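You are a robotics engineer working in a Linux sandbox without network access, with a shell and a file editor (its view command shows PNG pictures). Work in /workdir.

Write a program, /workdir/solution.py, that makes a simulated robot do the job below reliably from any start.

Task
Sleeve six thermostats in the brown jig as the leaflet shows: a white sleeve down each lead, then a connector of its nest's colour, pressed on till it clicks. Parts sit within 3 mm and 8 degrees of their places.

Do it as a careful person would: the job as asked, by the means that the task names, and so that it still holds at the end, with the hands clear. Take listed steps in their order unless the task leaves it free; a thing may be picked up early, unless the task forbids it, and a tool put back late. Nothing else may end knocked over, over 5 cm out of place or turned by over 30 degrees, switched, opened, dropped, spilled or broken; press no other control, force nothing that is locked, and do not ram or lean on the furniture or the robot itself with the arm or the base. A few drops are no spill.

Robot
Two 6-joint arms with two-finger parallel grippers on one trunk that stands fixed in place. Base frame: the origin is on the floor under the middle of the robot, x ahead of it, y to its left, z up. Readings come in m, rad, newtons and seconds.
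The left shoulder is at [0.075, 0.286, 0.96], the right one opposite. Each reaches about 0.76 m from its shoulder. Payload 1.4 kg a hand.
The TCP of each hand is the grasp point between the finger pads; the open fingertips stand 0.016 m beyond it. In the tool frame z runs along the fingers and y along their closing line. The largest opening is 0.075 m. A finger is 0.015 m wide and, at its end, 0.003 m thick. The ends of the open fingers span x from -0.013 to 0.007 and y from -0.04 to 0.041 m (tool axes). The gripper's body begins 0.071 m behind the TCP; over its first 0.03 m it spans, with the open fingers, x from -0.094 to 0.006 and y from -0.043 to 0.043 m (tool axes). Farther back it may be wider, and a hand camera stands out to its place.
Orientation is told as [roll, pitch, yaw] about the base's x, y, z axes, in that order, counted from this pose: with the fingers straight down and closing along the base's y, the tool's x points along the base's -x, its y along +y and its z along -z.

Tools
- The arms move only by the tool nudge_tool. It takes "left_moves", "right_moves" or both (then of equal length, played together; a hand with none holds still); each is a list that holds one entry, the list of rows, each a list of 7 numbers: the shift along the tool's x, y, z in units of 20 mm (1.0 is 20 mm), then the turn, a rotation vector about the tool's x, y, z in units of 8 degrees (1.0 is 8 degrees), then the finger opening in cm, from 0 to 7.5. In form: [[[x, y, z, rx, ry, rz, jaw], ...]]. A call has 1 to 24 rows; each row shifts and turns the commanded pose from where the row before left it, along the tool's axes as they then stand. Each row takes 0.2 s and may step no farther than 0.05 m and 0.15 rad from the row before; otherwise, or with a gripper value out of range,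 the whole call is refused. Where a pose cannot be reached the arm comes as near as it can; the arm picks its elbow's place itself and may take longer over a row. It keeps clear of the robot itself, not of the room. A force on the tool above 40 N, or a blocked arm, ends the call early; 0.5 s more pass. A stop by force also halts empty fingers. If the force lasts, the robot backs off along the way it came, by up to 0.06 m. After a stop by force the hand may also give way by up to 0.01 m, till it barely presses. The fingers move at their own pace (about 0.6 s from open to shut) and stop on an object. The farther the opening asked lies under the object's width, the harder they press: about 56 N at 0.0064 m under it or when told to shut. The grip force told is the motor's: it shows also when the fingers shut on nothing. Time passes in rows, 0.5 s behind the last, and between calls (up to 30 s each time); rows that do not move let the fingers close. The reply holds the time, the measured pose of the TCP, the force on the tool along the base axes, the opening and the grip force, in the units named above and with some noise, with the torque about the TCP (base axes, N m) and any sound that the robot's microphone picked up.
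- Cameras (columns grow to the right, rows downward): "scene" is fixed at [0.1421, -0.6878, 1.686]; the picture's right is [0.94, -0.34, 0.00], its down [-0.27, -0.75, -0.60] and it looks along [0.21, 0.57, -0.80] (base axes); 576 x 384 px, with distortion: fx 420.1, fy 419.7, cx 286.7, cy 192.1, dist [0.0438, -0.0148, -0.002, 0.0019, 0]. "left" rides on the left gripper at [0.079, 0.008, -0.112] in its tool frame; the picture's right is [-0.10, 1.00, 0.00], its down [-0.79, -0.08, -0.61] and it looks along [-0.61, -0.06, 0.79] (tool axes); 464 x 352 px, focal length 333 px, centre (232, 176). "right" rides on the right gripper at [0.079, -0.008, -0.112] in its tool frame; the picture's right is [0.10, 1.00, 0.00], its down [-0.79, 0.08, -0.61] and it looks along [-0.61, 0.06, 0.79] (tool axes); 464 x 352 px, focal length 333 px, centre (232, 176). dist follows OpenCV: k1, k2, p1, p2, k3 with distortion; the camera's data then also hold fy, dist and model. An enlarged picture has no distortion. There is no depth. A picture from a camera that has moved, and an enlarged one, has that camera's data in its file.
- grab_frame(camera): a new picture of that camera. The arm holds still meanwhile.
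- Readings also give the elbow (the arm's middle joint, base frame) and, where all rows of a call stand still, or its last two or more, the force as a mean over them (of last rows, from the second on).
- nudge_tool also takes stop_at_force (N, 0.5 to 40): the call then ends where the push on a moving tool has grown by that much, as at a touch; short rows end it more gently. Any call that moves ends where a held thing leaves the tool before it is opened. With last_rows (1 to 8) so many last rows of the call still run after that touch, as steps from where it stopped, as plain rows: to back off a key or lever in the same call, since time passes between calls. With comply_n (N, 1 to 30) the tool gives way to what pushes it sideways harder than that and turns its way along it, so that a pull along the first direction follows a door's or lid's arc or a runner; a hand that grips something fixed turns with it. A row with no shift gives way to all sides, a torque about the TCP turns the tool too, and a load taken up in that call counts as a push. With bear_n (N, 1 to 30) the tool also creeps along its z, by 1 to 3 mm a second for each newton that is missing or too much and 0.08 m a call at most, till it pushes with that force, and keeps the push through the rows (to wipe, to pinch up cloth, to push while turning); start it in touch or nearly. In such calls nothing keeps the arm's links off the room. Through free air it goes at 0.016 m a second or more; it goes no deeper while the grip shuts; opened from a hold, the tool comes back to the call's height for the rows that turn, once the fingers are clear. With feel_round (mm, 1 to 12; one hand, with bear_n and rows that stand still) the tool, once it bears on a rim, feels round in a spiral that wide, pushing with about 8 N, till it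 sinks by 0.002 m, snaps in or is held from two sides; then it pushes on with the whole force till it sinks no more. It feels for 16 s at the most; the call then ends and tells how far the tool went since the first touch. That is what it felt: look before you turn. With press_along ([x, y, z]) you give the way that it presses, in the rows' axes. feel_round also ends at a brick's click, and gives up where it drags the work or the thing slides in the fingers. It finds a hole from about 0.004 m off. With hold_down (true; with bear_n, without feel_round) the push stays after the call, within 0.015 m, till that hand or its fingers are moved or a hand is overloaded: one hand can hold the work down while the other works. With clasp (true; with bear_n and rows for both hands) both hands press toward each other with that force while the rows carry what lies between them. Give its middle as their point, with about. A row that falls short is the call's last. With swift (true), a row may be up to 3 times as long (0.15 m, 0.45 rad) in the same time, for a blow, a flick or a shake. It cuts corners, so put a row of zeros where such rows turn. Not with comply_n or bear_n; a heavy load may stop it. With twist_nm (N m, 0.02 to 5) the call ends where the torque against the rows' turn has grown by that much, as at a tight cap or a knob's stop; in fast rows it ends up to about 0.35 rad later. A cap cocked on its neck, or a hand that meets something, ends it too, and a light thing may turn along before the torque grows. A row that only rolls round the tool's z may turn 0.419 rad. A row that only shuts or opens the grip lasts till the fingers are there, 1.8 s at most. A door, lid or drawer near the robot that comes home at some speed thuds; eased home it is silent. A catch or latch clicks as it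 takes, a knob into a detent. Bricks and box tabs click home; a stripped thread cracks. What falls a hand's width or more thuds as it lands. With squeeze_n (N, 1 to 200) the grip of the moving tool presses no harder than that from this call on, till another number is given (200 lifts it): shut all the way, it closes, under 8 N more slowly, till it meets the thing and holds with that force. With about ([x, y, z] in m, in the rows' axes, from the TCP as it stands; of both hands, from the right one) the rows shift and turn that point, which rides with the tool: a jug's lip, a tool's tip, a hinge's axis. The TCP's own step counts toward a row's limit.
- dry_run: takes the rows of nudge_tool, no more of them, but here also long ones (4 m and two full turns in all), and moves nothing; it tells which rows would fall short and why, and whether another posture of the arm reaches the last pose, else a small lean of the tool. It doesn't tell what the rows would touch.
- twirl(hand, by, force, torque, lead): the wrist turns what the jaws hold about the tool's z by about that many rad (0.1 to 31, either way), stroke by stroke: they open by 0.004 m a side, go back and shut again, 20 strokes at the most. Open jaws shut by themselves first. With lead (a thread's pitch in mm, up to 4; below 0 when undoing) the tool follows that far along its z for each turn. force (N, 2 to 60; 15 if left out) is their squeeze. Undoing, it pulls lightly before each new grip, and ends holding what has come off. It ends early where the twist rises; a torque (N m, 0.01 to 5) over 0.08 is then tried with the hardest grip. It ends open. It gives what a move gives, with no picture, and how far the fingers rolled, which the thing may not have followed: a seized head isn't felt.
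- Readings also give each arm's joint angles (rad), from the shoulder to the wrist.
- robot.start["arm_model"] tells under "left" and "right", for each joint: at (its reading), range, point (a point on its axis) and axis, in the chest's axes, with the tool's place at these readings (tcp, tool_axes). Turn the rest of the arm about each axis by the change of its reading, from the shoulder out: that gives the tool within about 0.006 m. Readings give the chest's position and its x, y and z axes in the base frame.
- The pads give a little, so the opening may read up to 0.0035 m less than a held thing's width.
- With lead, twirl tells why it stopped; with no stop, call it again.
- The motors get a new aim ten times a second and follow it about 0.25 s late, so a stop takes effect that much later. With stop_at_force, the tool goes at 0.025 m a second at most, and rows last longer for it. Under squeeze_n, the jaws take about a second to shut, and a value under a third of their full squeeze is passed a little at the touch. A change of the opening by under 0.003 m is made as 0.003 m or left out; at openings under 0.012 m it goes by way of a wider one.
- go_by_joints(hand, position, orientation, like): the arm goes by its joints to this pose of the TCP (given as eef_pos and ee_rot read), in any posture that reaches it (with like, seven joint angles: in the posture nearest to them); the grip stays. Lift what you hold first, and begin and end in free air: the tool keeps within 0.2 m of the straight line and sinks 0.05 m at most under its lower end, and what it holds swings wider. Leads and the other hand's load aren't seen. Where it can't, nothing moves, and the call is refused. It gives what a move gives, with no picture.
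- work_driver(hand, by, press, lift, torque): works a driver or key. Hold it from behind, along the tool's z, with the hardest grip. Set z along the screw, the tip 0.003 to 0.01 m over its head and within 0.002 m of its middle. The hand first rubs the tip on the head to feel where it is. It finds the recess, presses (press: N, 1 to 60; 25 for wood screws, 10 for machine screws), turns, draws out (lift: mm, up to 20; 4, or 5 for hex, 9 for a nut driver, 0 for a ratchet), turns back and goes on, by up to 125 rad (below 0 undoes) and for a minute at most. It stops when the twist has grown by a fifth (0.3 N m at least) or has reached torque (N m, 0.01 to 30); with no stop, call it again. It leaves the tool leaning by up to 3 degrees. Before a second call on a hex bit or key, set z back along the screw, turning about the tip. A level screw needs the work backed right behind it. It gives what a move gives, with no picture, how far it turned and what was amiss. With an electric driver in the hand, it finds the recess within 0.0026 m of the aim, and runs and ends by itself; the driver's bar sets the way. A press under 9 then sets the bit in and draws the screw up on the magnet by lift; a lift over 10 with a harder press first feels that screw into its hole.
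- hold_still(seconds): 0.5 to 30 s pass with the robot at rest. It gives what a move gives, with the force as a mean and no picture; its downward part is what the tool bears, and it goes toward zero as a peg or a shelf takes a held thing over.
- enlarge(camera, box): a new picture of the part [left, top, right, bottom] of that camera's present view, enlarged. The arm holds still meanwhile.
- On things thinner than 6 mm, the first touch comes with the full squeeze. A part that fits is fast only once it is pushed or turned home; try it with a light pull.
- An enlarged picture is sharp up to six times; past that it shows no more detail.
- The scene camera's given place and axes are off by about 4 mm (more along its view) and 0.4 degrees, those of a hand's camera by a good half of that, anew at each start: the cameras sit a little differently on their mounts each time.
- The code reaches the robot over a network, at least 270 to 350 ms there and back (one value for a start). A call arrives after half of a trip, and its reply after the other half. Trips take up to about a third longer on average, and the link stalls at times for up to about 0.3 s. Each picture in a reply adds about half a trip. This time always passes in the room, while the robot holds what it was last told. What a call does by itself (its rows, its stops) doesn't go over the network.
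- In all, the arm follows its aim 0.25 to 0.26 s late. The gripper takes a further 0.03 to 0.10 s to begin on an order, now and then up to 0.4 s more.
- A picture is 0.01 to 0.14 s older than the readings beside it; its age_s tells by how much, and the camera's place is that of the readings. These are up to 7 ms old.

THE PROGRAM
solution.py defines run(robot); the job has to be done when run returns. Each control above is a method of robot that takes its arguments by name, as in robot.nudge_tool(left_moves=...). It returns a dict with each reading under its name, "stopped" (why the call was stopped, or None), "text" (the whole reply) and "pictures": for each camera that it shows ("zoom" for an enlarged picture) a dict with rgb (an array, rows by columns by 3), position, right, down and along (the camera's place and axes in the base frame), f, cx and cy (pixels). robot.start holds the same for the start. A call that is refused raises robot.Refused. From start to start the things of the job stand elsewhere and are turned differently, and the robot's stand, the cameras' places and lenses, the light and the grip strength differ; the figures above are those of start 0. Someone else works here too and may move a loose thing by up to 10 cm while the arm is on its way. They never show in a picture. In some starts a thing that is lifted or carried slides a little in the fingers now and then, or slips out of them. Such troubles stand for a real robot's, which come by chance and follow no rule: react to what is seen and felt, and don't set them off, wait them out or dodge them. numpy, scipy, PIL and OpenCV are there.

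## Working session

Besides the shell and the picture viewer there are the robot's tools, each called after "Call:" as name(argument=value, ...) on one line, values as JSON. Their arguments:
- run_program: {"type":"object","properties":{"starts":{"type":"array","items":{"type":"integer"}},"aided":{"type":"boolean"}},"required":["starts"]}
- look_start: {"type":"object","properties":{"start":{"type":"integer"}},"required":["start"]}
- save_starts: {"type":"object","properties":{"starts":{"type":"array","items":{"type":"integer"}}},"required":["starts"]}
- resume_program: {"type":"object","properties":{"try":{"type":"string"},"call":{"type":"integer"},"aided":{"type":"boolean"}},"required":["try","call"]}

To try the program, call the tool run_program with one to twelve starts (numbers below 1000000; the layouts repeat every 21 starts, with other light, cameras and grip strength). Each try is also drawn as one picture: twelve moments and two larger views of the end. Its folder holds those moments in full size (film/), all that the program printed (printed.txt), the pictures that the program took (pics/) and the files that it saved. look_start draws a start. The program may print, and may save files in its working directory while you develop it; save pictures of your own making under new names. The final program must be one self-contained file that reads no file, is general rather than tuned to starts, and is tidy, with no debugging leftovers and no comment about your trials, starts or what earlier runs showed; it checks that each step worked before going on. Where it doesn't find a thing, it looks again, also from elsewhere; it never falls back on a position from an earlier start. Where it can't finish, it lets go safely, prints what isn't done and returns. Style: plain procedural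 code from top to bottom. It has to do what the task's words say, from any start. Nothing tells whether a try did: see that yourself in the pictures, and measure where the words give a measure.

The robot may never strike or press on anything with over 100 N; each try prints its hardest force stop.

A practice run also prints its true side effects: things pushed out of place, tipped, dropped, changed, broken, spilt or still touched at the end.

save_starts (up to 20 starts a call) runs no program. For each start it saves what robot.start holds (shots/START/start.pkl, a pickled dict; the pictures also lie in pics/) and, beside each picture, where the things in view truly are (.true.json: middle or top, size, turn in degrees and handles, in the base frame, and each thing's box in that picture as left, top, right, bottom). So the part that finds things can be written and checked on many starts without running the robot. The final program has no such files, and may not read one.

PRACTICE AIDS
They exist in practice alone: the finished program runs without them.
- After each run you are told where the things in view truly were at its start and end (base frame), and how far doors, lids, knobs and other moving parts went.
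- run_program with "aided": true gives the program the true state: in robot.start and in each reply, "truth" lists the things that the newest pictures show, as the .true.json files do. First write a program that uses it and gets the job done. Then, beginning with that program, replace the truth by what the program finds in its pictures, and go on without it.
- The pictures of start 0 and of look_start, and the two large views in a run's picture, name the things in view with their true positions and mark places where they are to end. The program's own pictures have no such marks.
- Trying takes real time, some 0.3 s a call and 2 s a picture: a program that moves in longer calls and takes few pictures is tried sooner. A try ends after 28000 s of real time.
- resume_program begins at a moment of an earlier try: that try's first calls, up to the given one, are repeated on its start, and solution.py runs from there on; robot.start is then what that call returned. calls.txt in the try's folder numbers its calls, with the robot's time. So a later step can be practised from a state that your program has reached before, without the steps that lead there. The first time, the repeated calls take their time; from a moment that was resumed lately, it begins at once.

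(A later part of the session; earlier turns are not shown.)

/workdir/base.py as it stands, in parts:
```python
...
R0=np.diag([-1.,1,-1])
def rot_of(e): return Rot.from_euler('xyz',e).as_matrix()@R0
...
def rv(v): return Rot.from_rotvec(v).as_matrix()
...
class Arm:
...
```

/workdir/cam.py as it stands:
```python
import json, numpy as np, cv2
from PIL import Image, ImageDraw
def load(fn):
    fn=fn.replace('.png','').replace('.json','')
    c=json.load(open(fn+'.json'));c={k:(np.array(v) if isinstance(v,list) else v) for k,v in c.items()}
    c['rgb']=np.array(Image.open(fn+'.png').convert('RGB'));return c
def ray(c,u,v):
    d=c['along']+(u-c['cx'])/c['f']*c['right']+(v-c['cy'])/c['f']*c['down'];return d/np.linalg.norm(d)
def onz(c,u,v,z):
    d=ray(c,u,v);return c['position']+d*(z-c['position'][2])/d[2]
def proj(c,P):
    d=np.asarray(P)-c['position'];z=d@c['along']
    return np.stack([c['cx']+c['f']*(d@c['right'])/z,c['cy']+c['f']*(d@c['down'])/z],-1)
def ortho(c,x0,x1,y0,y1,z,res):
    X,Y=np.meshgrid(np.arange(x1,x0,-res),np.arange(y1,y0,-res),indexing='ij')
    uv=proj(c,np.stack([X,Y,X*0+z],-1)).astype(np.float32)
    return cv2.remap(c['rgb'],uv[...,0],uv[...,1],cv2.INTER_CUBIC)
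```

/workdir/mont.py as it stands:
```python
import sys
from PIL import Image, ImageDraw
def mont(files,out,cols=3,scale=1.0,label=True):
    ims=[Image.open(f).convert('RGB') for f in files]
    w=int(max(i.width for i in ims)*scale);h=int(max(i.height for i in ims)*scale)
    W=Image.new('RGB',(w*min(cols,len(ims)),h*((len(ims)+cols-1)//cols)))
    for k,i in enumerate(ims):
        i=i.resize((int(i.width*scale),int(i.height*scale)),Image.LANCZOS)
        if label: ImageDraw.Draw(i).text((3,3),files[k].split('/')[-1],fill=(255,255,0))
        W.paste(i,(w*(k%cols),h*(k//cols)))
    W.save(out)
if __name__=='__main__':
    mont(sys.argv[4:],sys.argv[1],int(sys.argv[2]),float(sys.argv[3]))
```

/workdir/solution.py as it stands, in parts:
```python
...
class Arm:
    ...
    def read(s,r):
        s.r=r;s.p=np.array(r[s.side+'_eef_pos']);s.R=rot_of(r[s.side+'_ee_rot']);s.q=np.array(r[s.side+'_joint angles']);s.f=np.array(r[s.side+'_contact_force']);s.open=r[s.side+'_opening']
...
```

```bash
cd /workdir; cat > kin.py <<'EOF'
import numpy as np, pickle
from base import *
UP=np.array([0,0,1.])
def unit(v): return v/np.linalg.norm(v)
class Kin:
    def __init__(s,start,side):
        m=start['arm_model'][side];C=np.array(start['chest axes']).T;c=np.array(start['chest position'])
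        idx=[0,1,3,4,5,6]
        s.P=np.array(m['point'])[idx]+c;s.A=np.array(m['axis'])[idx];s.A/=np.linalg.norm(s.A,axis=1)[:,None];s.q0=np.array(m['at'])[idx];s.rng=np.array(m['range'])[idx]
        s.p0=np.array(m['tcp'])+c;s.R0=Rot.from_matrix(np.array(m['tool_axes']).T).as_matrix()
        s.base=s.P[0]
        W=s.P[4]+s.A[4]*((s.P[5]-s.P[4])@s.A[4]);s.w=s.R0.T@(W-s.p0)
        s.L=[np.linalg.norm((s.P[1]-s.P[0])[:2]),np.linalg.norm(s.P[2]-s.P[1]),np.linalg.norm(s.P[3]-s.P[2]),np.linalg.norm(W-s.P[3])]
        s.zs=s.P[1][2]
        s.sg=np.array([s.A[0][2],1,1,1,1,1.]);s.off=np.zeros(6)
        a=s.raw(s.p0,s.R0)[0];n=np.cross(UP,unit((W-s.base)*[1,1,0]));d5=unit(W-s.P[3])
        s.sg=np.sign([s.A[0][2],s.A[1]@n,s.A[2]@n,s.A[3]@n,s.A[4]@np.cross(d5,n),s.A[5]@s.R0[:,2]])
        s.off=s.q0-s.sg*a
    def raw(s,p,R):
        W=p+R@s.w;h=(W-s.base)*[1,1,0];r=np.linalg.norm(h);e=h/r;n=np.cross(UP,e);z=R[:,2]
        b=np.arcsin(np.clip(z@n,-1,1));d5=unit(z-(z@n)*n);P5=W-s.L[3]*d5
        u=(P5-s.base)@e-s.L[0];v=P5[2]-s.zs;D=np.hypot(u,v);ce=(D*D-s.L[1]**2-s.L[2]**2)/(2*s.L[1]*s.L[2]);el=np.arccos(np.clip(ce,-1,1))
        sh=np.arctan2(u,v)-np.arctan2(s.L[2]*np.sin(el),s.L[1]+s.L[2]*np.cos(el))
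        wp=np.arctan2(d5@e,d5[2])%(2*np.pi)-sh-el
        a6=np.cross(d5,n);ro=np.arctan2(np.cross(a6,-R[:,0])@z,a6@-R[:,0])
        S=s.base*[1,1,0]+s.L[0]*e+UP*s.zs;E=S+s.L[1]*(np.sin(sh)*e+np.cos(sh)*UP)
        return np.array([np.arctan2(e[1],e[0]),sh,el,wp,b,ro]),ce,(E,P5,W)
    def ik(s,p,R):
        a,ce,pts=s.raw(np.array(p,float),R);q=s.sg*a+s.off
        m=np.minimum(q-s.rng[:,0],s.rng[:,1]-q)
        if ce>1:m[2]=-(ce-1)*5-0.01
        return q,m,pts
    def fk(s,q):
        p=s.p0.copy();R=s.R0.copy()
        for i in range(5,-1,-1):
            E=rv(s.A[i]*(q[i]-s.q0[i]));p=s.P[i]+E@(p-s.P[i]);R=E@R
        return p,R
def tool(yaw,pitch,roll=0): return rv(UP*np.radians(yaw))@rv([0,-np.radians(pitch),0])@rv([np.radians(roll),0,0])@R0
if __name__=='__main__':
    np.set_printoptions(linewidth=200,suppress=True,precision=4)
    for i in (0,5,6,11,17):
        st=pickle.load(open(f'shots/{i}/start.pkl','rb'))
        for side in('left','right'):
            k=Kin(st,side);print(i,side,k.base,k.zs,np.array(k.L),k.w,k.sg,k.off)
    st=pickle.load(open(f'shots/5/start.pkl','rb'));k=Kin(st,'right')
    for r,c in pickle.load(open('runs/005_start5/log.pkl','rb')):
        q=np.array(r['right_joint angles'])[[0,1,3,4,5,6]];p=np.array(r['right_eef_pos']);R=rot_of(r['right_ee_rot'])
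        print(k.ik(p,R)[0]-q,(k.fk(q)[0]-p)*1e3)
    for i in range(20):
        st=pickle.load(open(f'shots/{i}/start.pkl','rb'));c=st['pictures']['scene'];print(i,st['left_eef_pos'],st['right_eef_pos'],st['chest position'],c['position'],c['f'],st['pictures']['left']['f'],st['pictures']['right']['f'],'dist' in st['pictures']['left'])
EOF
python3 kin.py
```

```text
0 left [0.0601 0.2998 0.9193] 0.9602 [0.02   0.264  0.2522 0.074 ] [-0.0439  0.     -0.1663] [-1.  1.  1.  1.  1. -1.] [ 0.     -0.0001  0.2404 -0.2403  1.5708 -0.0001]
0 right [ 0.0601 -0.3002  0.9193] 0.9602 [0.02   0.264  0.2522 0.0739] [-0.044   0.0001 -0.1664] [ 1.  1.  1.  1. -1.  1.] [-0.0001  0.0003  0.2399 -0.2402  1.5708 -0.0001]
5 left [0.0599 0.2999 0.919 ] 0.9599 [0.0201 0.264  0.2523 0.074 ] [-0.0441 -0.     -0.1664] [-1.  1.  1.  1.  1. -1.] [ 0.0001  0.0002  0.2401 -0.2402  1.5708  0.0001]
5 right [ 0.0599 -0.3001  0.919 ] 0.9599 [0.02   0.264  0.2523 0.074 ] [-0.044   0.0001 -0.1664] [ 1.  1.  1.  1. -1.  1.] [ 0.      0.0003  0.2399 -0.2402  1.5708  0.    ]
6 left [0.06   0.3    0.9191] 0.96 [0.0201 0.2639 0.2522 0.074 ] [-0.0439  0.     -0.1663] [-1.  1.  1.  1.  1. -1.] [ 0.      0.0002  0.2399 -0.2401  1.5708  0.    ]
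6 right [ 0.06   -0.3     0.9191] 0.96 [0.02   0.264  0.2522 0.0739] [-0.0439 -0.     -0.1663] [ 1.  1.  1.  1. -1.  1.] [ 0.0001  0.      0.24   -0.2401  1.5707  0.0001]
11 left [0.06   0.2999 0.919 ] 0.9599 [0.02   0.264  0.2522 0.0739] [-0.0439 -0.     -0.1663] [-1.  1.  1.  1.  1. -1.] [-0.     -0.0001  0.2402 -0.2401  1.5708 -0.    ]
11 right [ 0.06   -0.3001  0.919 ] 0.9599 [0.02   0.264  0.2523 0.074 ] [-0.0441  0.     -0.1663] [ 1.  1.  1.  1. -1.  1.] [-0.0001  0.0001  0.2402 -0.2403  1.5708 -0.0001]
17 left [0.06   0.2999 0.9191] 0.96 [0.02   0.264  0.2522 0.0741] [-0.0441 -0.     -0.1663] [-1.  1.  1.  1.  1. -1.] [-0.     -0.0001  0.2404 -0.2403  1.5708 -0.0001]
17 right [ 0.06   -0.3001  0.9191] 0.96 [0.02   0.264  0.2523 0.074 ] [-0.0439 -0.     -0.1663] [ 1.  1.  1.  1. -1.  1.] [ 0.0001  0.0005  0.2397 -0.2401  1.5708  0.    ]
[-0.0008  0.0019 -0.0018  0.0004 -0.0002 -0.0007] [-0.321   0.2504  0.3437]
[ 0.0001 -0.0004  0.0014 -0.0013 -0.0006  0.0001] [ 0.0042 -0.1228  0.1445]
[ 0.0001 -0.0013  0.0009 -0.0015  0.0007  0.0006] [-0.18    0.0213 -0.3543]
[-0.0004  0.0004 -0.001   0.0011 -0.0006  0.0012] [-0.0596  0.0041 -0.0855]
[-0.0006  0.0017 -0.0026  0.0023  0.0013 -0.0005] [-0.1835  0.4396 -0.0326]
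[-0.      0.0009 -0.0027  0.0013 -0.0001 -0.002 ] [-0.3725 -0.0195 -0.3269]
[-0.0004  0.0016 -0.0008  0.0001  0.0007 -0.0005] [-0.1622  0.2483  0.4289]
[ 0.0006  0.0026 -0.0028  0.0028  0.0005 -0.    ] [ 0.1517 -0.1145  0.3363]
[-0.0002  0.0018 -0.0019  0.0017 -0.0006  0.0018] [ 0.0025 -0.0966  0.199 ]
0 [0.2628, 0.0726, 0.9903] [0.2347, -0.4894, 0.9898] [0.0001, -0.0002, 0.9602] [ 0.1421 -0.6878  1.686 ] 420.1 332.9 332.9 False
1 [0.2687, 0.0471, 0.9905] [0.235, -0.493, 0.9903] [0.0, 0.0, 0.9602] [0.4278 0.6229 1.4609] 477.0 332.9 332.9 False
2 [0.3092, 0.1251, 0.9906] [0.2663, -0.4518, 0.9889] [-0.0, 0.0, 0.9599] [0.1809 0.7731 1.3887] 425.5 332.9 332.9 False
3 [0.3365, 0.2078, 0.9904] [0.2849, -0.4229, 0.9883] [-0.0001, 0.0, 0.96] [ 0.1775 -0.8573  1.8087] 508.0 332.9 332.9 False
4 [0.2979, 0.1541, 0.9898] [0.2855, -0.4253, 0.987] [-0.0002, -0.0001, 0.96] [-0.0932 -1.2017  1.9501] 508.0 332.9 332.9 False
5 [0.3033, 0.1391, 1.0108] [0.273, -0.4494, 0.9895] [-0.0001, -0.0001, 0.9599] [0.3971 0.6381 1.4308] 508.0 332.9 332.9 False
6 [0.2726, -0.0178, 0.9909] [0.0699, -0.5702, 1.0293] [-0.0, -0.0, 0.96] [0.7202 0.5469 1.8352] 508.0 332.9 332.9 False
7 [0.2721, -0.0052, 0.9906] [0.177, -0.5308, 0.9904] [-0.0001, 0.0, 0.9599] [0.6316 0.3784 1.557 ] 476.5 332.9 332.9 False
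8 [0.2682, 0.0571, 0.9903] [0.3261, -0.2233, 0.9903] [-0.0001, 0.0, 0.96] [0.5498 0.9306 1.6186] 508.0 332.9 332.9 False
9 [0.2947, 0.1596, 1.0213] [0.2863, -0.4209, 0.9871] [0.0001, 0.0002, 0.96] [0.1838 0.8633 1.7767] 508.0 332.9 332.9 False
10 [0.3231, 0.2282, 0.9902] [0.2773, -0.4368, 0.988] [-0.0002, -0.0002, 0.9601] [0.0419 0.23   2.1167] 508.0 332.9 332.9 False
11 [0.3076, 0.3006, 0.9892] [0.158, -0.5409, 0.9892] [0.0, -0.0001, 0.9599] [0.561  0.3654 1.6704] 508.0 332.9 332.9 False
12 [0.2868, 0.171, 1.023] [0.2847, -0.4269, 0.9888] [-0.0, -0.0, 0.9599] [0.0742 0.9548 1.7864] 508.0 332.9 332.9 False
13 [0.2704, 0.0455, 0.99] [0.2335, -0.4957, 0.9912] [-0.0, -0.0, 0.9602] [ 0.2047 -0.3622  1.7951] 506.5 332.9 332.9 False
14 [0.2674, 0.0586, 0.9901] [0.2382, -0.4905, 0.9906] [-0.0001, -0.0002, 0.9601] [0.1423 0.5586 1.4947] 445.2 332.9 332.9 False
15 [0.3083, 0.2989, 0.9906] [0.1585, -0.538, 0.9907] [0.0, 0.0001, 0.9599] [0.6629 0.4746 1.4991] 508.0 332.9 332.9 False
16 [0.2612, 0.4573, 0.9896] [0.2602, -0.4657, 0.9902] [0.0, 0.0, 0.9601] [0.0351 0.5006 1.6244] 508.0 332.9 332.9 False
17 [0.3087, 0.3012, 0.9909] [0.2999, -0.3427, 0.9902] [-0.0, -0.0001, 0.96] [0.4907 0.5449 1.4944] 508.0 332.9 332.9 False
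18 [0.2935, 0.1618, 0.9903] [0.2772, -0.4379, 1.0168] [-0.0002, -0.0, 0.9601] [0.1283 1.0439 1.6504] 508.0 332.9 332.9 False
19 [0.2591, 0.0853, 0.9903] [0.2489, -0.4761, 0.9897] [0.0, 0.0, 0.9599] [ 0.1958 -0.8509  1.9316] 508.0 332.9 332.9 False
```

```bash
cd /workdir; (cat base.py; sed -n '3,/^if __name__/p' kin.py | grep -v '^if __name__') > lib0.py; cat lib0.py > solution.py; cat >> solution.py <<'EOF'
def run(robot):
    np.set_printoptions(linewidth=200,suppress=True,precision=2)
    a=Arm(robot,'right');b=Arm(robot,'left');ka=Kin(robot.start,'right');kb=Kin(robot.start,'left')
    log=[];t=time.time()
    def go(arm,k,p,R,**kw):
        print(k.ik(p,R)[1].min().round(2),end=' ');arm.go(p,R,still=3,**kw);print(np.round((arm.p-arm.cp)*1e3,1))
    go(b,kb,[0.36,0.13,1.04],tool(-90,52))
    for yaw,jaw in((0,7.5),(90,7.5),(-90,7.5),(-90,1)):
        go(a,ka,[0.36,-0.15,0.90],tool(yaw,0),jaw=jaw)
        r=robot.grab_frame(camera='left');log.append((a.r,r['pictures']['left']))
        r=robot.enlarge(camera='left',box=[174,30,290,118]);log.append((a.r,r['pictures']['zoom']))
    print(time.time()-t)
    robot.grab_frame(camera='scene')
    go(b,kb,[0.3,0.3,1.0],tool(0,0))
    go(a,ka,[0.60,-0.18,0.90],tool(0,30),jaw=7.5)
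    robot.grab_frame(camera='right')
    robot.enlarge(camera='right',box=[100,100,332,276])
    pickle.dump(log,open('log.pkl','wb'))
EOF
```

```text
(no output)
```

Call:
run_program(starts=[5])

```text
start 5: the program ran to its end; ended at 38 s after 19 calls; force stops 0; side effects: none; picture: runs/006_start5/film.png
truly, at the start (base frame, m): stiff-lead thermostat middle [0.478, 0.196, 0.787], turned 160.0 degrees; short sleeve middle [0.537, -0.313, 0.777], turned -90.0 degrees; stiff-lead thermostat middle [0.632, 0.037, 0.787], turned 178.0 degrees; short sleeve middle [0.537, -0.355, 0.777], turned -90.0 degrees; stiff-lead thermostat middle [0.585, 0.182, 0.787], turned 124.0 degrees; short sleeve middle [0.537, -0.397, 0.777], turned -90.0 degrees; stiff-lead thermostat middle [0.432, -0.044, 0.787], turned -168.0 degrees; short sleeve middle [0.581, -0.313, 0.777], turned -90.0 degrees; stiff-lead thermostat middle [0.692, 0.234, 0.787], turned -1.0 degrees; short sleeve middle [0.581, -0.355, 0.777], turned -90.0 degrees; stiff-lead thermostat middle [0.402, 0.019, 0.787], turned -120.0 degrees; short sleeve middle [0.581, -0.397, 0.777], turned -90.0 degrees; red connector middle [0.486, -0.074, 0.753], turned -153.0 degrees; blue connector middle [0.369, -0.328, 0.745], turned 162.0 degrees; yellow connector middle [0.508, -0.117, 0.759], turned 48.0 degrees; blue connector middle [0.503, -0.274, 0.745], turned 178.0 degrees
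truly, at the end (base frame, m): stiff-lead thermostat middle [0.478, 0.196, 0.787], turned 160.0 degrees; short sleeve middle [0.537, -0.313, 0.777], turned -90.0 degrees; stiff-lead thermostat middle [0.632, 0.037, 0.787], turned 178.0 degrees; short sleeve middle [0.537, -0.355, 0.777], turned -90.0 degrees; stiff-lead thermostat middle [0.585, 0.182, 0.787], turned 124.0 degrees; short sleeve middle [0.537, -0.397, 0.777], turned -90.0 degrees; stiff-lead thermostat middle [0.432, -0.044, 0.787], turned -168.0 degrees; short sleeve middle [0.581, -0.313, 0.777], turned -90.0 degrees; stiff-lead thermostat middle [0.692, 0.234, 0.787], turned -1.0 degrees; short sleeve middle [0.581, -0.355, 0.777], turned -90.0 degrees; stiff-lead thermostat middle [0.402, 0.019, 0.787], turned -120.0 degrees; short sleeve middle [0.581, -0.397, 0.777], turned -90.0 degrees; red connector middle [0.486, -0.074, 0.753], turned -153.0 degrees; blue connector middle [0.369, -0.328, 0.745], turned 162.0 degrees; yellow connector middle [0.508, -0.117, 0.759], turned 48.0 degrees; sleeving leaflet middle [0.802, -0.107, 0.873], turned -97.0 degrees
0.37 [ 0.3  0.3 -0.8]
0.44 [-1.8  0.5  1.2]
0.47 [-0.6 -0.3  0. ]
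0.15 [-0.2 -0.5 -0.5]
0.15 [0.4 0.1 0.1]
9.747957944869995
0.14 [ 0.2  0.4 -0.1]
0.72 [-0.6 -1.2  0. ]
```

```bash
cd /workdir; d=$(ls -d runs/* | tail -1); python3 mont.py pics/a.png 4 0.9 $(ls $d/pics/*.png | tail -11)
```

```text
(no output)
```

View /workdir/pics/a.png

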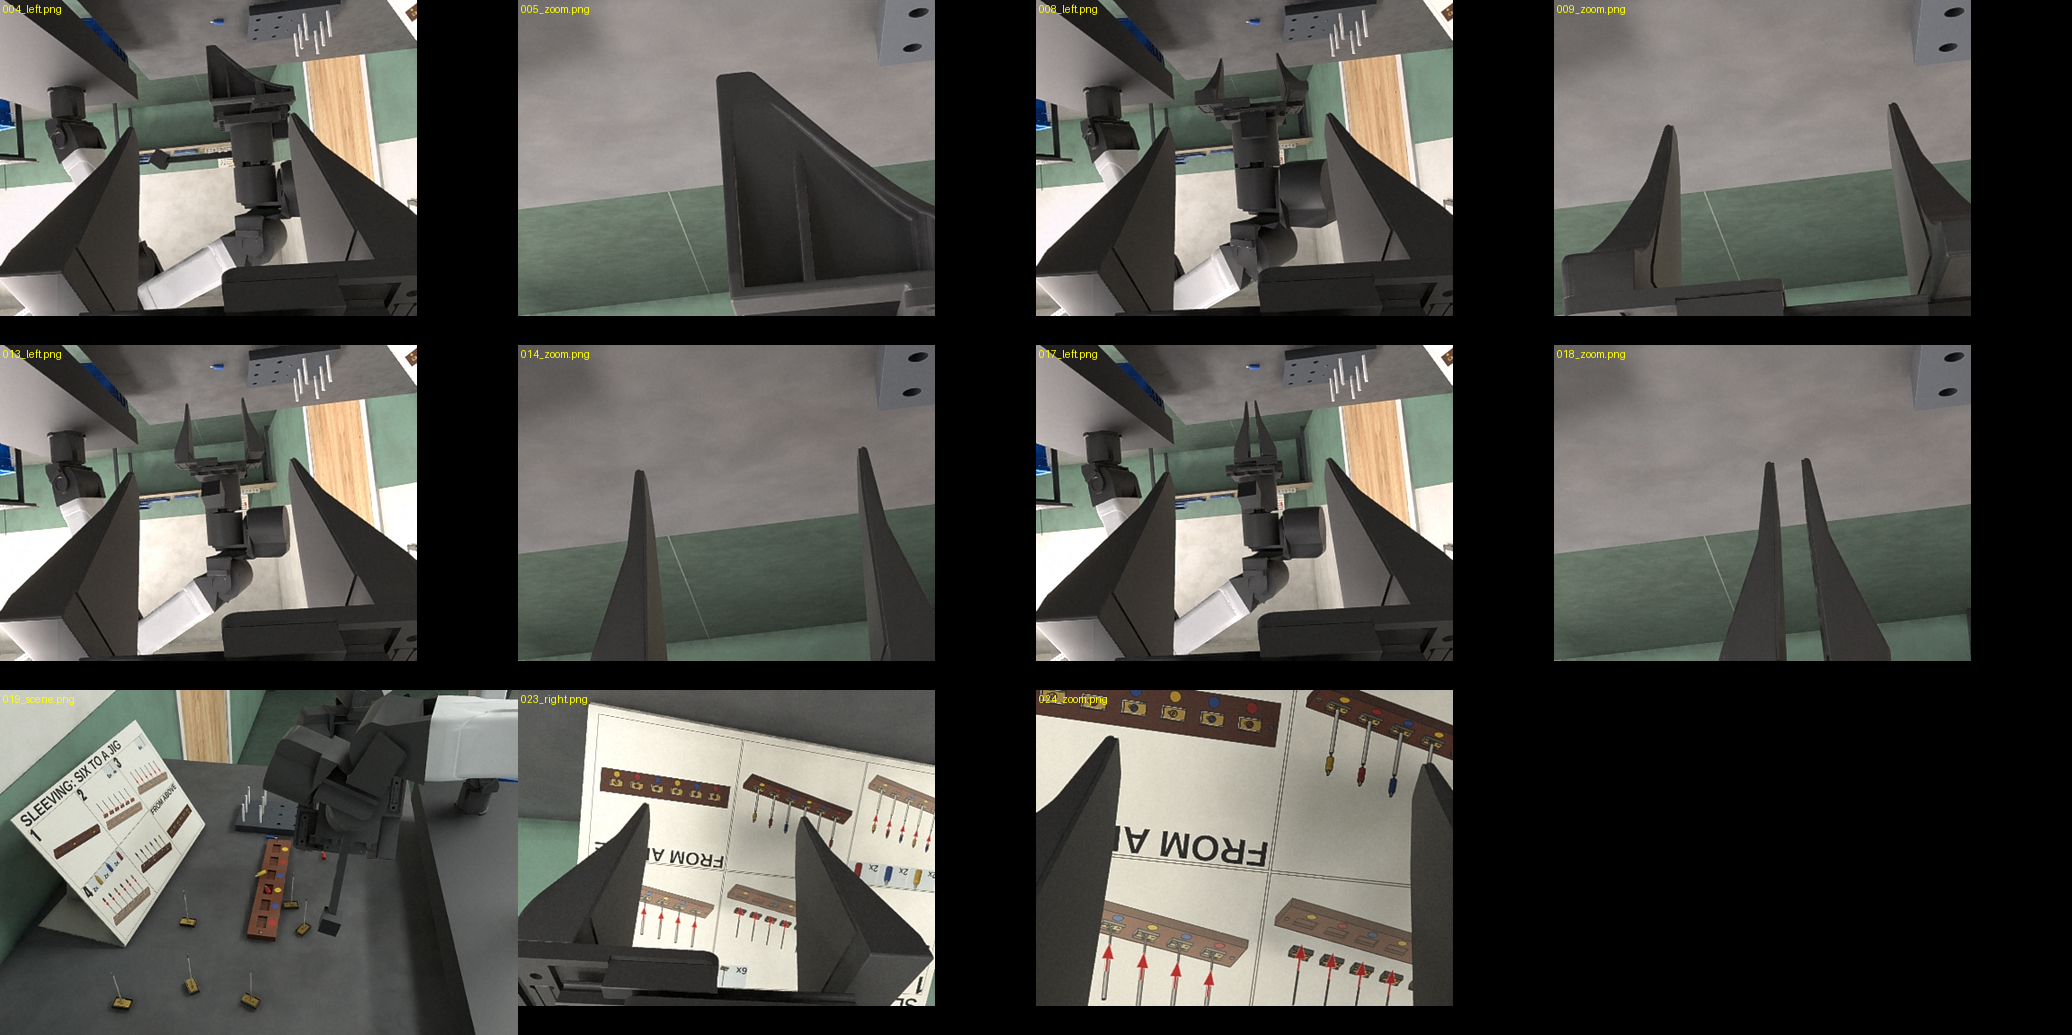

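```bash
cd /workdir; cat > t3.py <<'EOF'
from cam import *
from base import *
log=pickle.load(open('runs/006_start5/log.pkl','rb'))
def view(r,c,ax,off,a0,a1,z0,z1,res,g):
    p=np.array(r['right_eef_pos']);R=rot_of(r['right_ee_rot'])
    Z,A=np.meshgrid(np.arange(z0,z1,res),np.arange(a0,a1,res),indexing='ij')
    L=np.stack([A,A*0+off,Z] if ax==0 else [A*0+off,A,Z],-1)
    uv=(proj(c,p+L@R.T/1e3)-0.5).astype(np.float32)
    im=Image.fromarray((255*(cv2.remap(c['rgb'],uv[...,0],uv[...,1],cv2.INTER_CUBIC)/255.)**0.7).astype(np.uint8));d=ImageDraw.Draw(im)
    for a in range(int(np.ceil(a0/g))*g,a1,g): d.line([((a-a0)/res,0),((a-a0)/res,im.height)],fill=(0,255,255) if a else (255,0,0));d.text(((a-a0)/res+2,0),str(a),fill=(255,255,0))
    for z in range(int(np.ceil(z0/g))*g,z1,g): d.line([(0,(z-z0)/res),(im.width,(z-z0)/res)],fill=(0,255,255) if z else (255,0,0));d.text((0,(z-z0)/res+2),str(z),fill=(255,255,0))
    return im
ims=[view(*log[0],0,20,-130,130,-260,40,0.5,20),view(*log[4],1,-30,-130,130,-260,40,0.5,20),view(*log[1],0,39,-60,20,-70,30,1/6,10),view(*log[7],1,0,-30,30,-70,30,1/6,10)]
W=Image.new('RGB',(sum(i.width for i in ims),600));x=0
for i in ims:W.paste(i,(x,0));x+=i.width
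W.save('pics/a.png')
EOF
python3 t3.py
```

```text
(no output)
```

View /workdir/pics/a.png

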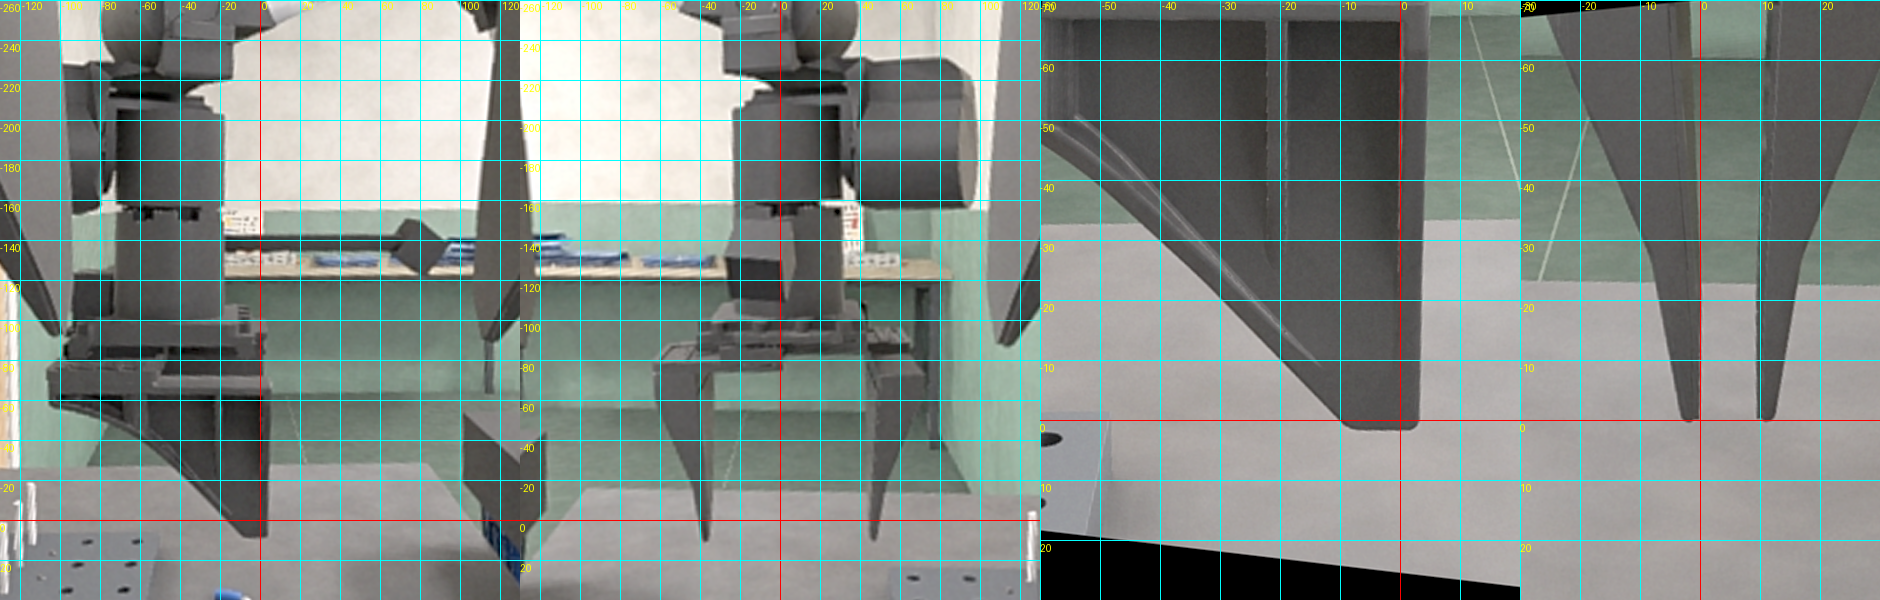

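```bash
cd /workdir; cat > t4.py <<'EOF'
from cam import *
from base import *
np.set_printoptions(linewidth=200,suppress=True,precision=3)
W=Image.new('RGB',(1800,4*150))
for i in range(20):
    st=pickle.load(open(f'shots/{i}/start.pkl','rb'))
    for side in ('right',):
        c=st['pictures'][side];p=np.array(st[side+'_eef_pos']);R=rot_of(st[side+'_ee_rot'])
        if i<6:print(i,R.T@(c['position']-p)*1e3,R.T@c['along'],R.T@c['right'])
        for j,y in enumerate((-0.039,0.039)):
            uv=proj(c,p+R@[0.006,y,0.016]);u,v=((143,128),(317,141))[j]
            im=Image.fromarray(c['rgb'][v-15:v+15,u-18:u+18]).resize((180,150),Image.BICUBIC)
            a,b=(uv-[u-18,v-15])*5;ImageDraw.Draw(im).ellipse([a-2,b-2,a+2,b+2],fill=(255,0,0))
            W.paste(im,((i%5)*360+j*180,(i//5)*150))
W.save('pics/a.png')
EOF
python3 t4.py
```

```text
0 [  79.375   -7.322 -111.539] [-0.609  0.06   0.791] [ 0.098  0.995 -0.   ]
1 [  79.219   -8.321 -111.714] [-0.608  0.061  0.791] [ 0.1    0.995 -0.   ]
2 [  79.073   -8.022 -111.732] [-0.609  0.062  0.79 ] [ 0.099  0.995 -0.002]
3 [  79.323   -8.498 -111.533] [-0.609  0.061  0.791] [ 0.098  0.995 -0.002]
4 [  78.998   -7.62  -111.578] [-0.61   0.059  0.79 ] [0.097 0.995 0.001]
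5 [  79.669   -7.725 -111.422] [-0.609  0.06   0.791] [ 0.096  0.995 -0.001]
```

View /workdir/pics/a.png

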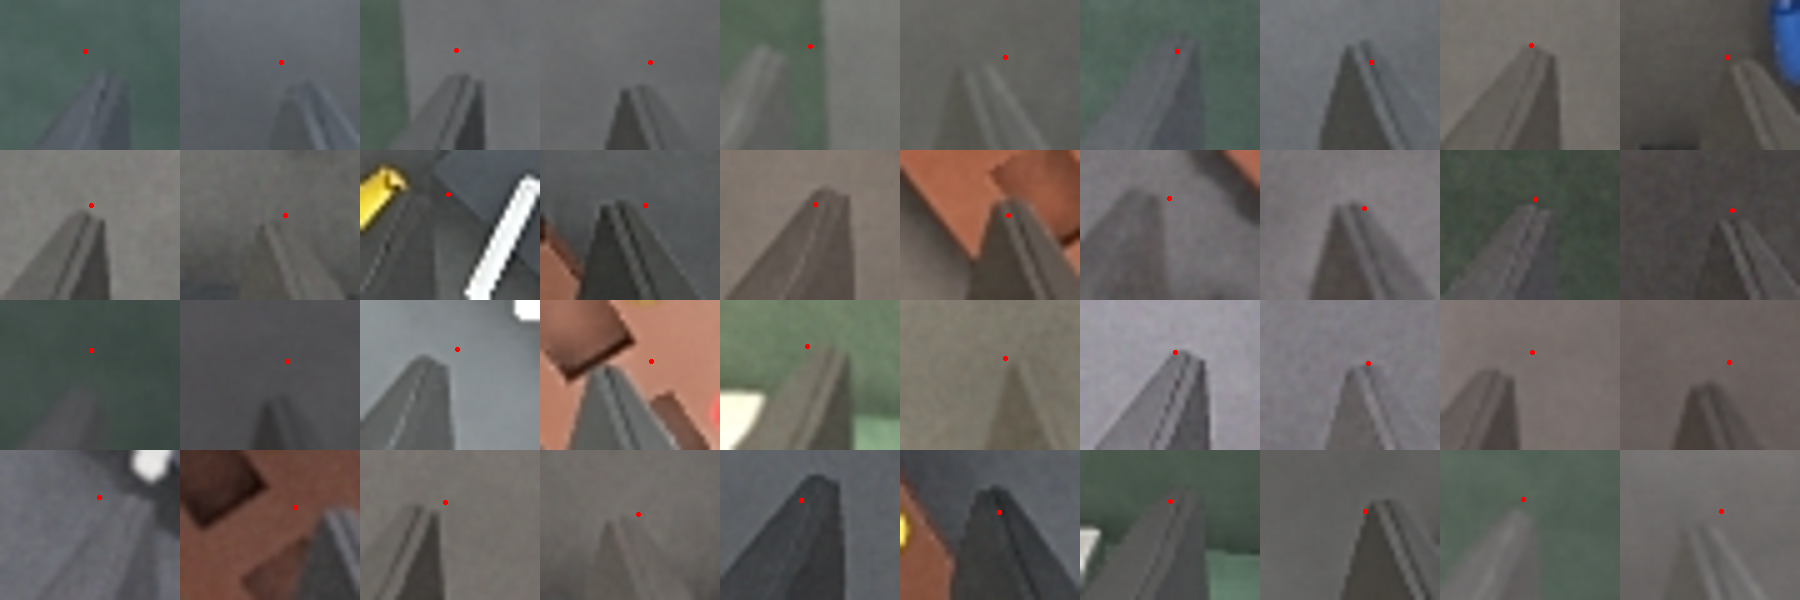

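```bash
cd /workdir; cat lib0.py > solution.py; cat >> solution.py <<'EOF'
def run(robot):
    np.set_printoptions(linewidth=250,suppress=True,precision=1)
    a=Arm(robot,'right');ka=Kin(robot.start,'right')
    out={}
    def rec(tag):out.setdefault(tag,[]).append(np.r_[(a.p-a.cp)*1e3,a.f,a.r['clock']])
    for name,p,R in(('v',[0.48,-0.15,0.92],tool(20,10)),('h',[0.48,-0.15,0.92],tool(20,65))):
        a.go(p,R);rec(name+'hold')
        for i in range(9):
            a.read(robot.hold_still(seconds=0.5));rec(name+'hold')
        for i in range(10):
            a.go(a.cp-UP*0.002);rec(name+'down2')
        for i in range(6):
            a.go(a.cp+UP*0.01);a.go(a.cp-UP*0.01,step=0.002);rec(name+'updown')
    pickle.dump(out,open('log.pkl','wb'))
    a.go([0.45,-0.3,1.15],tool(0,65),still=2)
    for j in (7.5,4,1):
        a.go(a.cp,jaw=j,still=3);robot.enlarge(camera='right',box=[116,70,348,246])
EOF
```

```text
(no output)
```

Call:
run_program(starts=[0,6,9])

```text
start 0: the program ran to its end; ended at 99 s after 71 calls; force stops 0; side effects: none; picture: runs/007_start0/film.png
truly, at the start (base frame, m): stiff-lead thermostat middle [0.552, -0.102, 0.787], turned 48.0 degrees; short sleeve middle [0.537, -0.213, 0.777], turned -90.0 degrees; stiff-lead thermostat middle [0.636, 0.177, 0.787], turned -151.0 degrees; short sleeve middle [0.537, -0.255, 0.777], turned -90.0 degrees; stiff-lead thermostat middle [0.387, -0.083, 0.787], turned -96.0 degrees; short sleeve middle [0.537, -0.297, 0.777], turned -90.0 degrees; stiff-lead thermostat middle [0.323, 0.098, 0.787], turned -108.0 degrees; short sleeve middle [0.581, -0.213, 0.777], turned -90.0 degrees; stiff-lead thermostat middle [0.283, 0.157, 0.787], turned 101.0 degrees; short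 sleeve middle [0.581, -0.255, 0.777], turned -90.0 degrees; stiff-lead thermostat middle [0.387, 0.212, 0.787], turned 1.0 degrees; short sleeve middle [0.581, -0.297, 0.777], turned -90.0 degrees; red connector middle [0.637, -0.335, 0.745], turned 13.0 degrees; blue connector middle [0.629, -0.055, 0.745], turned 39.0 degrees; yellow connector middle [0.362, 0.027, 0.745], turned 59.0 degrees; blue connector middle [0.556, -0.348, 0.745], turned -8.0 degrees
truly, at the end (base frame, m): stiff-lead thermostat middle [0.552, -0.102, 0.787], turned 48.0 degrees; short sleeve middle [0.537, -0.213, 0.777], turned -90.0 degrees; stiff-lead thermostat middle [0.636, 0.177, 0.787], turned -151.0 degrees; short sleeve middle [0.537, -0.255, 0.777], turned -90.0 degrees; stiff-lead thermostat middle [0.387, -0.083, 0.787], turned -96.0 degrees; short sleeve middle [0.537, -0.297, 0.777], turned -90.0 degrees; stiff-lead thermostat middle [0.323, 0.098, 0.787], turned -108.0 degrees; short sleeve middle [0.581, -0.213, 0.777], turned -90.0 degrees; stiff-lead thermostat middle [0.283, 0.157, 0.787], turned 101.0 degrees; short sleeve middle [0.581, -0.255, 0.777], turned -90.0 degrees; stiff-lead thermostat middle [0.387, 0.212, 0.787], turned 1.0 degrees; short sleeve middle [0.581, -0.297, 0.777], turned -90.0 degrees; red connector middle [0.637, -0.335, 0.745], turned 13.0 degrees; blue connector middle [0.629, -0.055, 0.745], turned 39.0 degrees; yellow connector middle [0.362, 0.027, 0.745], turned 59.0 degrees; blue connector middle [0.556, -0.348, 0.745], turned -8.0 degrees

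start 6: the program ran to its end; ended at 105 s after 72 calls; force stops 0; side effects: none; picture: runs/007_start6/film.png
truly, at the start (base frame, m): stiff-lead thermostat middle [0.722, -0.36, 0.787], turned -72.0 degrees; short sleeve middle [0.229, -0.601, 0.777], turned -135.0 degrees; stiff-lead thermostat middle [0.48, -0.465, 0.787], turned -39.0 degrees; short sleeve middle [0.199, -0.631, 0.777], turned -135.0 degrees; stiff-lead thermostat middle [0.461, -0.006, 0.787], turned -2.0 degrees; short sleeve middle [0.17, -0.66, 0.777], turned -135.0 degrees; stiff-lead thermostat middle [0.277, -0.161, 0.787], turned 94.0 degrees; short sleeve middle [0.26, -0.632, 0.777], turned -135.0 degrees; stiff-lead thermostat middle [0.356, -0.482, 0.787], turned 49.0 degrees; short sleeve middle [0.231, -0.662, 0.777], turned -135.0 degrees; stiff-lead thermostat middle [0.659, -0.355, 0.787], turned 50.0 degrees; short sleeve middle [0.201, -0.692, 0.777], turned -135.0 degrees; red connector middle [0.206, -0.394, 0.745], turned -166.0 degrees; blue connector middle [0.283, -0.599, 0.744], turned 59.0 degrees; yellow connector middle [0.224, -0.743, 0.745], turned -46.0 degrees; blue connector middle [0.079, -0.554, 0.745], turned -60.0 degrees
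truly, at the end (base frame, m): stiff-lead thermostat middle [0.722, -0.36, 0.787], turned -72.0 degrees; short sleeve middle [0.229, -0.601, 0.777], turned -135.0 degrees; stiff-lead thermostat middle [0.48, -0.465, 0.787], turned -39.0 degrees; short sleeve middle [0.199, -0.631, 0.777], turned -135.0 degrees; stiff-lead thermostat middle [0.461, -0.006, 0.787], turned -2.0 degrees; short sleeve middle [0.17, -0.66, 0.777], turned -135.0 degrees; stiff-lead thermostat middle [0.277, -0.161, 0.787], turned 94.0 degrees; short sleeve middle [0.26, -0.632, 0.777], turned -135.0 degrees; stiff-lead thermostat middle [0.356, -0.482, 0.787], turned 49.0 degrees; short sleeve middle [0.231, -0.662, 0.777], turned -135.0 degrees; stiff-lead thermostat middle [0.659, -0.355, 0.787], turned 50.0 degrees; short sleeve middle [0.201, -0.692, 0.777], turned -135.0 degrees; red connector middle [0.206, -0.394, 0.745], turned -166.0 degrees; blue connector middle [0.283, -0.599, 0.744], turned 59.0 degrees; red connector middle [0.313, -0.371, 0.745], turned -154.0 degrees; ceramic spacer middle [0.651, -0.063, 0.767], turned -135.0 degrees

start 9: the program ran to its end; ended at 100 s after 71 calls; force stops 0; side effects: none; picture: runs/007_start9/film.png
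truly, at the start (base frame, m): stiff-lead thermostat middle [0.615, 0.074, 0.787], turned 51.0 degrees; short sleeve middle [0.537, -0.163, 0.777], turned -90.0 degrees; stiff-lead thermostat middle [0.297, 0.27, 0.787], turned 110.0 degrees; short sleeve middle [0.537, -0.205, 0.777], turned -90.0 degrees; stiff-lead thermostat middle [0.357, 0.251, 0.787], turned -29.0 degrees; short sleeve middle [0.537, -0.247, 0.777], turned -90.0 degrees; stiff-lead thermostat middle [0.449, 0.357, 0.787], turned -147.0 degrees; short sleeve middle [0.581, -0.163, 0.777], turned -90.0 degrees; stiff-lead thermostat middle [0.636, 0.307, 0.787], turned -2.0 degrees; short sleeve middle [0.581, -0.205, 0.777], turned -90.0 degrees; stiff-lead thermostat middle [0.551, 0.224, 0.787], turned 9.0 degrees; short sleeve middle [0.581, -0.247, 0.777], turned -90.0 degrees; red connector middle [0.521, -0.115, 0.745], turned 24.0 degrees; blue connector middle [0.488, -0.314, 0.745], turned 81.0 degrees; yellow connector middle [0.554, -0.128, 0.745], turned 167.0 degrees; blue connector middle [0.561, -0.289, 0.745], turned -74.0 degrees
truly, at the end (base frame, m): stiff-lead thermostat middle [0.615, 0.074, 0.787], turned 51.0 degrees; short sleeve middle [0.537, -0.163, 0.777], turned -90.0 degrees; stiff-lead thermostat middle [0.297, 0.27, 0.787], turned 110.0 degrees; short sleeve middle [0.537, -0.205, 0.777], turned -90.0 degrees; stiff-lead thermostat middle [0.357, 0.251, 0.787], turned -29.0 degrees; short sleeve middle [0.537, -0.247, 0.777], turned -90.0 degrees; stiff-lead thermostat middle [0.449, 0.357, 0.787], turned -147.0 degrees; short sleeve middle [0.581, -0.163, 0.777], turned -90.0 degrees; stiff-lead thermostat middle [0.636, 0.307, 0.787], turned -2.0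 degrees; short sleeve middle [0.581, -0.205, 0.777], turned -90.0 degrees; stiff-lead thermostat middle [0.551, 0.224, 0.787], turned 9.0 degrees; short sleeve middle [0.581, -0.247, 0.777], turned -90.0 degrees; red connector middle [0.521, -0.115, 0.745], turned 24.0 degrees; yellow connector middle [0.554, -0.128, 0.745], turned 167.0 degrees; red connector middle [0.377, 0.004, 0.745], turned 94.0 degrees; yellow connector middle [0.651, -0.226, 0.745], turned -102.0 degrees
```

```bash
cd /workdir; python3 -c "
import pickle,glob,numpy as np
np.set_printoptions(linewidth=250,suppress=True,precision=1)
for d in sorted(glob.glob('runs/*'))[-3:]:
    o=pickle.load(open(d+'/log.pkl','rb'));print(d)
    for k,v in o.items():
        v=np.array(v);print(k,'x',v[:,0],'y',v[:,1],'z',v[:,2])
"; python3 mont.py pics/a.png 3 0.8 $(for d in $(ls -d runs/* | tail -3); do ls $d/pics/*zoom.png; done)
```

```text
runs/007_start0
vhold x [1.1 1.1 1.2 1.2 1.2 1.2 1.3 1.3 1.3 1.3] y [1.7 1.8 1.8 1.8 1.8 1.8 1.8 1.8 1.8 1.8] z [1.2 1.3 1.3 1.3 1.3 1.3 1.3 1.3 1.3 1.2]
vdown2 x [ 1.2  0.   0.  -0.3 -0.7 -1.  -0.6 -1.1 -1.1 -0.5] y [ 1.3  0.8  0.3  0.2 -0.2 -0.2  0.  -0.4  0.   0.1] z [ 1.7  0.7  0.9  0.1 -1.2 -1.2 -0.8 -1.1 -0.8  0.2]
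vupdown x [-0.8 -0.6 -1.1 -1.7 -1.1 -1. ] y [-0.5 -0.7 -0.6 -0.6 -0.2 -0.8] z [-1.4  0.1  0.1  0.   1.1  1.5]
hhold x [-1.  -1.3 -1.3 -1.2 -1.2 -1.2 -1.1 -1.1 -1.1 -1.1] y [-1.1 -1.3 -1.3 -1.3 -1.3 -1.3 -1.3 -1.3 -1.3 -1.3] z [-0.9 -1.2 -1.2 -1.1 -1.  -1.  -0.9 -0.9 -0.9 -0.8]
hdown2 x [-1.2 -0.7 -0.7 -1.7 -1.6 -1.8 -2.4 -1.9 -1.9 -1.4] y [-0.8 -1.2 -1.  -1.6 -1.  -0.5 -0.6 -1.5 -0.9 -0.8] z [ 1.   1.   0.3 -0.2 -0.2  0.7  0.2  0.3  1.2  1.4]
hupdown x [-1.2 -0.5 -1.1 -2.1 -1.9 -1.9] y [-0.7 -0.7 -0.8 -0.3 -0.7 -0.9] z [0.5 1.1 1.  1.6 1.3 1.5]
runs/007_start6
vhold x [0.6 0.8 0.8 0.8 0.9 0.9 0.9 1.  1.  1. ] y [0.  0.  0.1 0.1 0.1 0.1 0.1 0.1 0.1 0.1] z [0.6 0.7 0.7 0.7 0.7 0.7 0.7 0.7 0.6 0.6]
vdown2 x [ 0.1 -0.1  0.3 -0.3 -0.1 -0.1  0.4  0.8  0.   0.2] y [-0.6 -0.3 -0.5  0.1 -0.1 -0.4  0.1 -0.1  0.   0.5] z [1.1 1.2 1.7 1.  1.7 0.9 2.3 2.  0.7 2. ]
vupdown x [-0.5 -0.4  0.2 -0.6 -0.7 -0.8] y [ 0.  -0.1 -0.1 -0.1 -0.4 -0.4] z [ 0.6  0.8  1.8 -0.1  0.5  0.8]
hhold x [ 0.1  0.1  0.1  0.   0.   0.  -0.1 -0.1 -0.1 -0.1] y [-0.4 -0.5 -0.5 -0.5 -0.5 -0.6 -0.6 -0.6 -0.6 -0.6] z [ 0.   0.  -0.1 -0.1 -0.1 -0.1 -0.1 -0.1 -0.1 -0.1]
hdown2 x [ 0.1 -0.4 -0.3 -0.4  0.  -0.6 -0.4 -0.3 -0.7 -1.1] y [-0.8 -0.3 -0.8 -0.5 -0.4 -0.3 -0.7 -0.3 -0.6 -0.3] z [1.6 1.4 1.2 1.2 1.9 1.6 1.4 1.6 1.3 0.7]
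hupdown x [-0.6 -0.9 -0.3 -0.3 -0.6 -0.4] y [-0.7 -0.4 -0.5  0.2 -0.1 -0.4] z [1.  1.2 2.2 1.6 2.1 1.9]
runs/007_start9
vhold x [1.2 1.3 1.3 1.3 1.4 1.4 1.4 1.4 1.4 1.4] y [0.2 0.4 0.4 0.4 0.4 0.4 0.4 0.4 0.4 0.4] z [0.7 0.7 0.7 0.7 0.7 0.7 0.7 0.7 0.7 0.6]
vdown2 x [ 1.4  0.1  0.  -1.3  0.1 -1.1 -0.9 -0.5  0.  -0.5] y [ 0.4 -0.5 -0.2 -0.3  0.  -0.1  0.7  0.8  0.7  0. ] z [ 2.   1.5  0.7 -0.4  0.6 -1.   0.7  0.4  1.5  0.3]
vupdown x [ 0.5 -0.7 -0.6 -0.2 -0.4 -2. ] y [ 0.4 -0.2  0.6 -0.7  0.4  0.1] z [ 2.7  0.7  0.7  1.6  1.6 -0.5]
hhold x [-1.1 -1.2 -1.3 -1.3 -1.3 -1.4 -1.4 -1.4 -1.4 -1.5] y [ 0.  -0.1 -0.1 -0.1 -0.2 -0.2 -0.2 -0.2 -0.2 -0.2] z [-1.  -1.2 -1.2 -1.2 -1.2 -1.2 -1.2 -1.2 -1.2 -1.2]
hdown2 x [-2.  -1.6 -1.5 -1.3 -1.5 -1.4 -1.1 -1.3 -1.3 -0.7] y [-0.8 -0.7  0.4 -0.6 -1.1 -0.9 -0.8 -0.7  0.3 -0.7] z [-0.5  0.2  0.3  0.1  0.6  0.8  1.   1.8  1.8  1.2]
hupdown x [-0.7 -1.9 -1.3 -0.8 -1.9 -1.1] y [-1.  -0.5 -1.2  0.  -1.1 -1.5] z [1.3 1.6 0.8 0.6 0.9 1.7]
```

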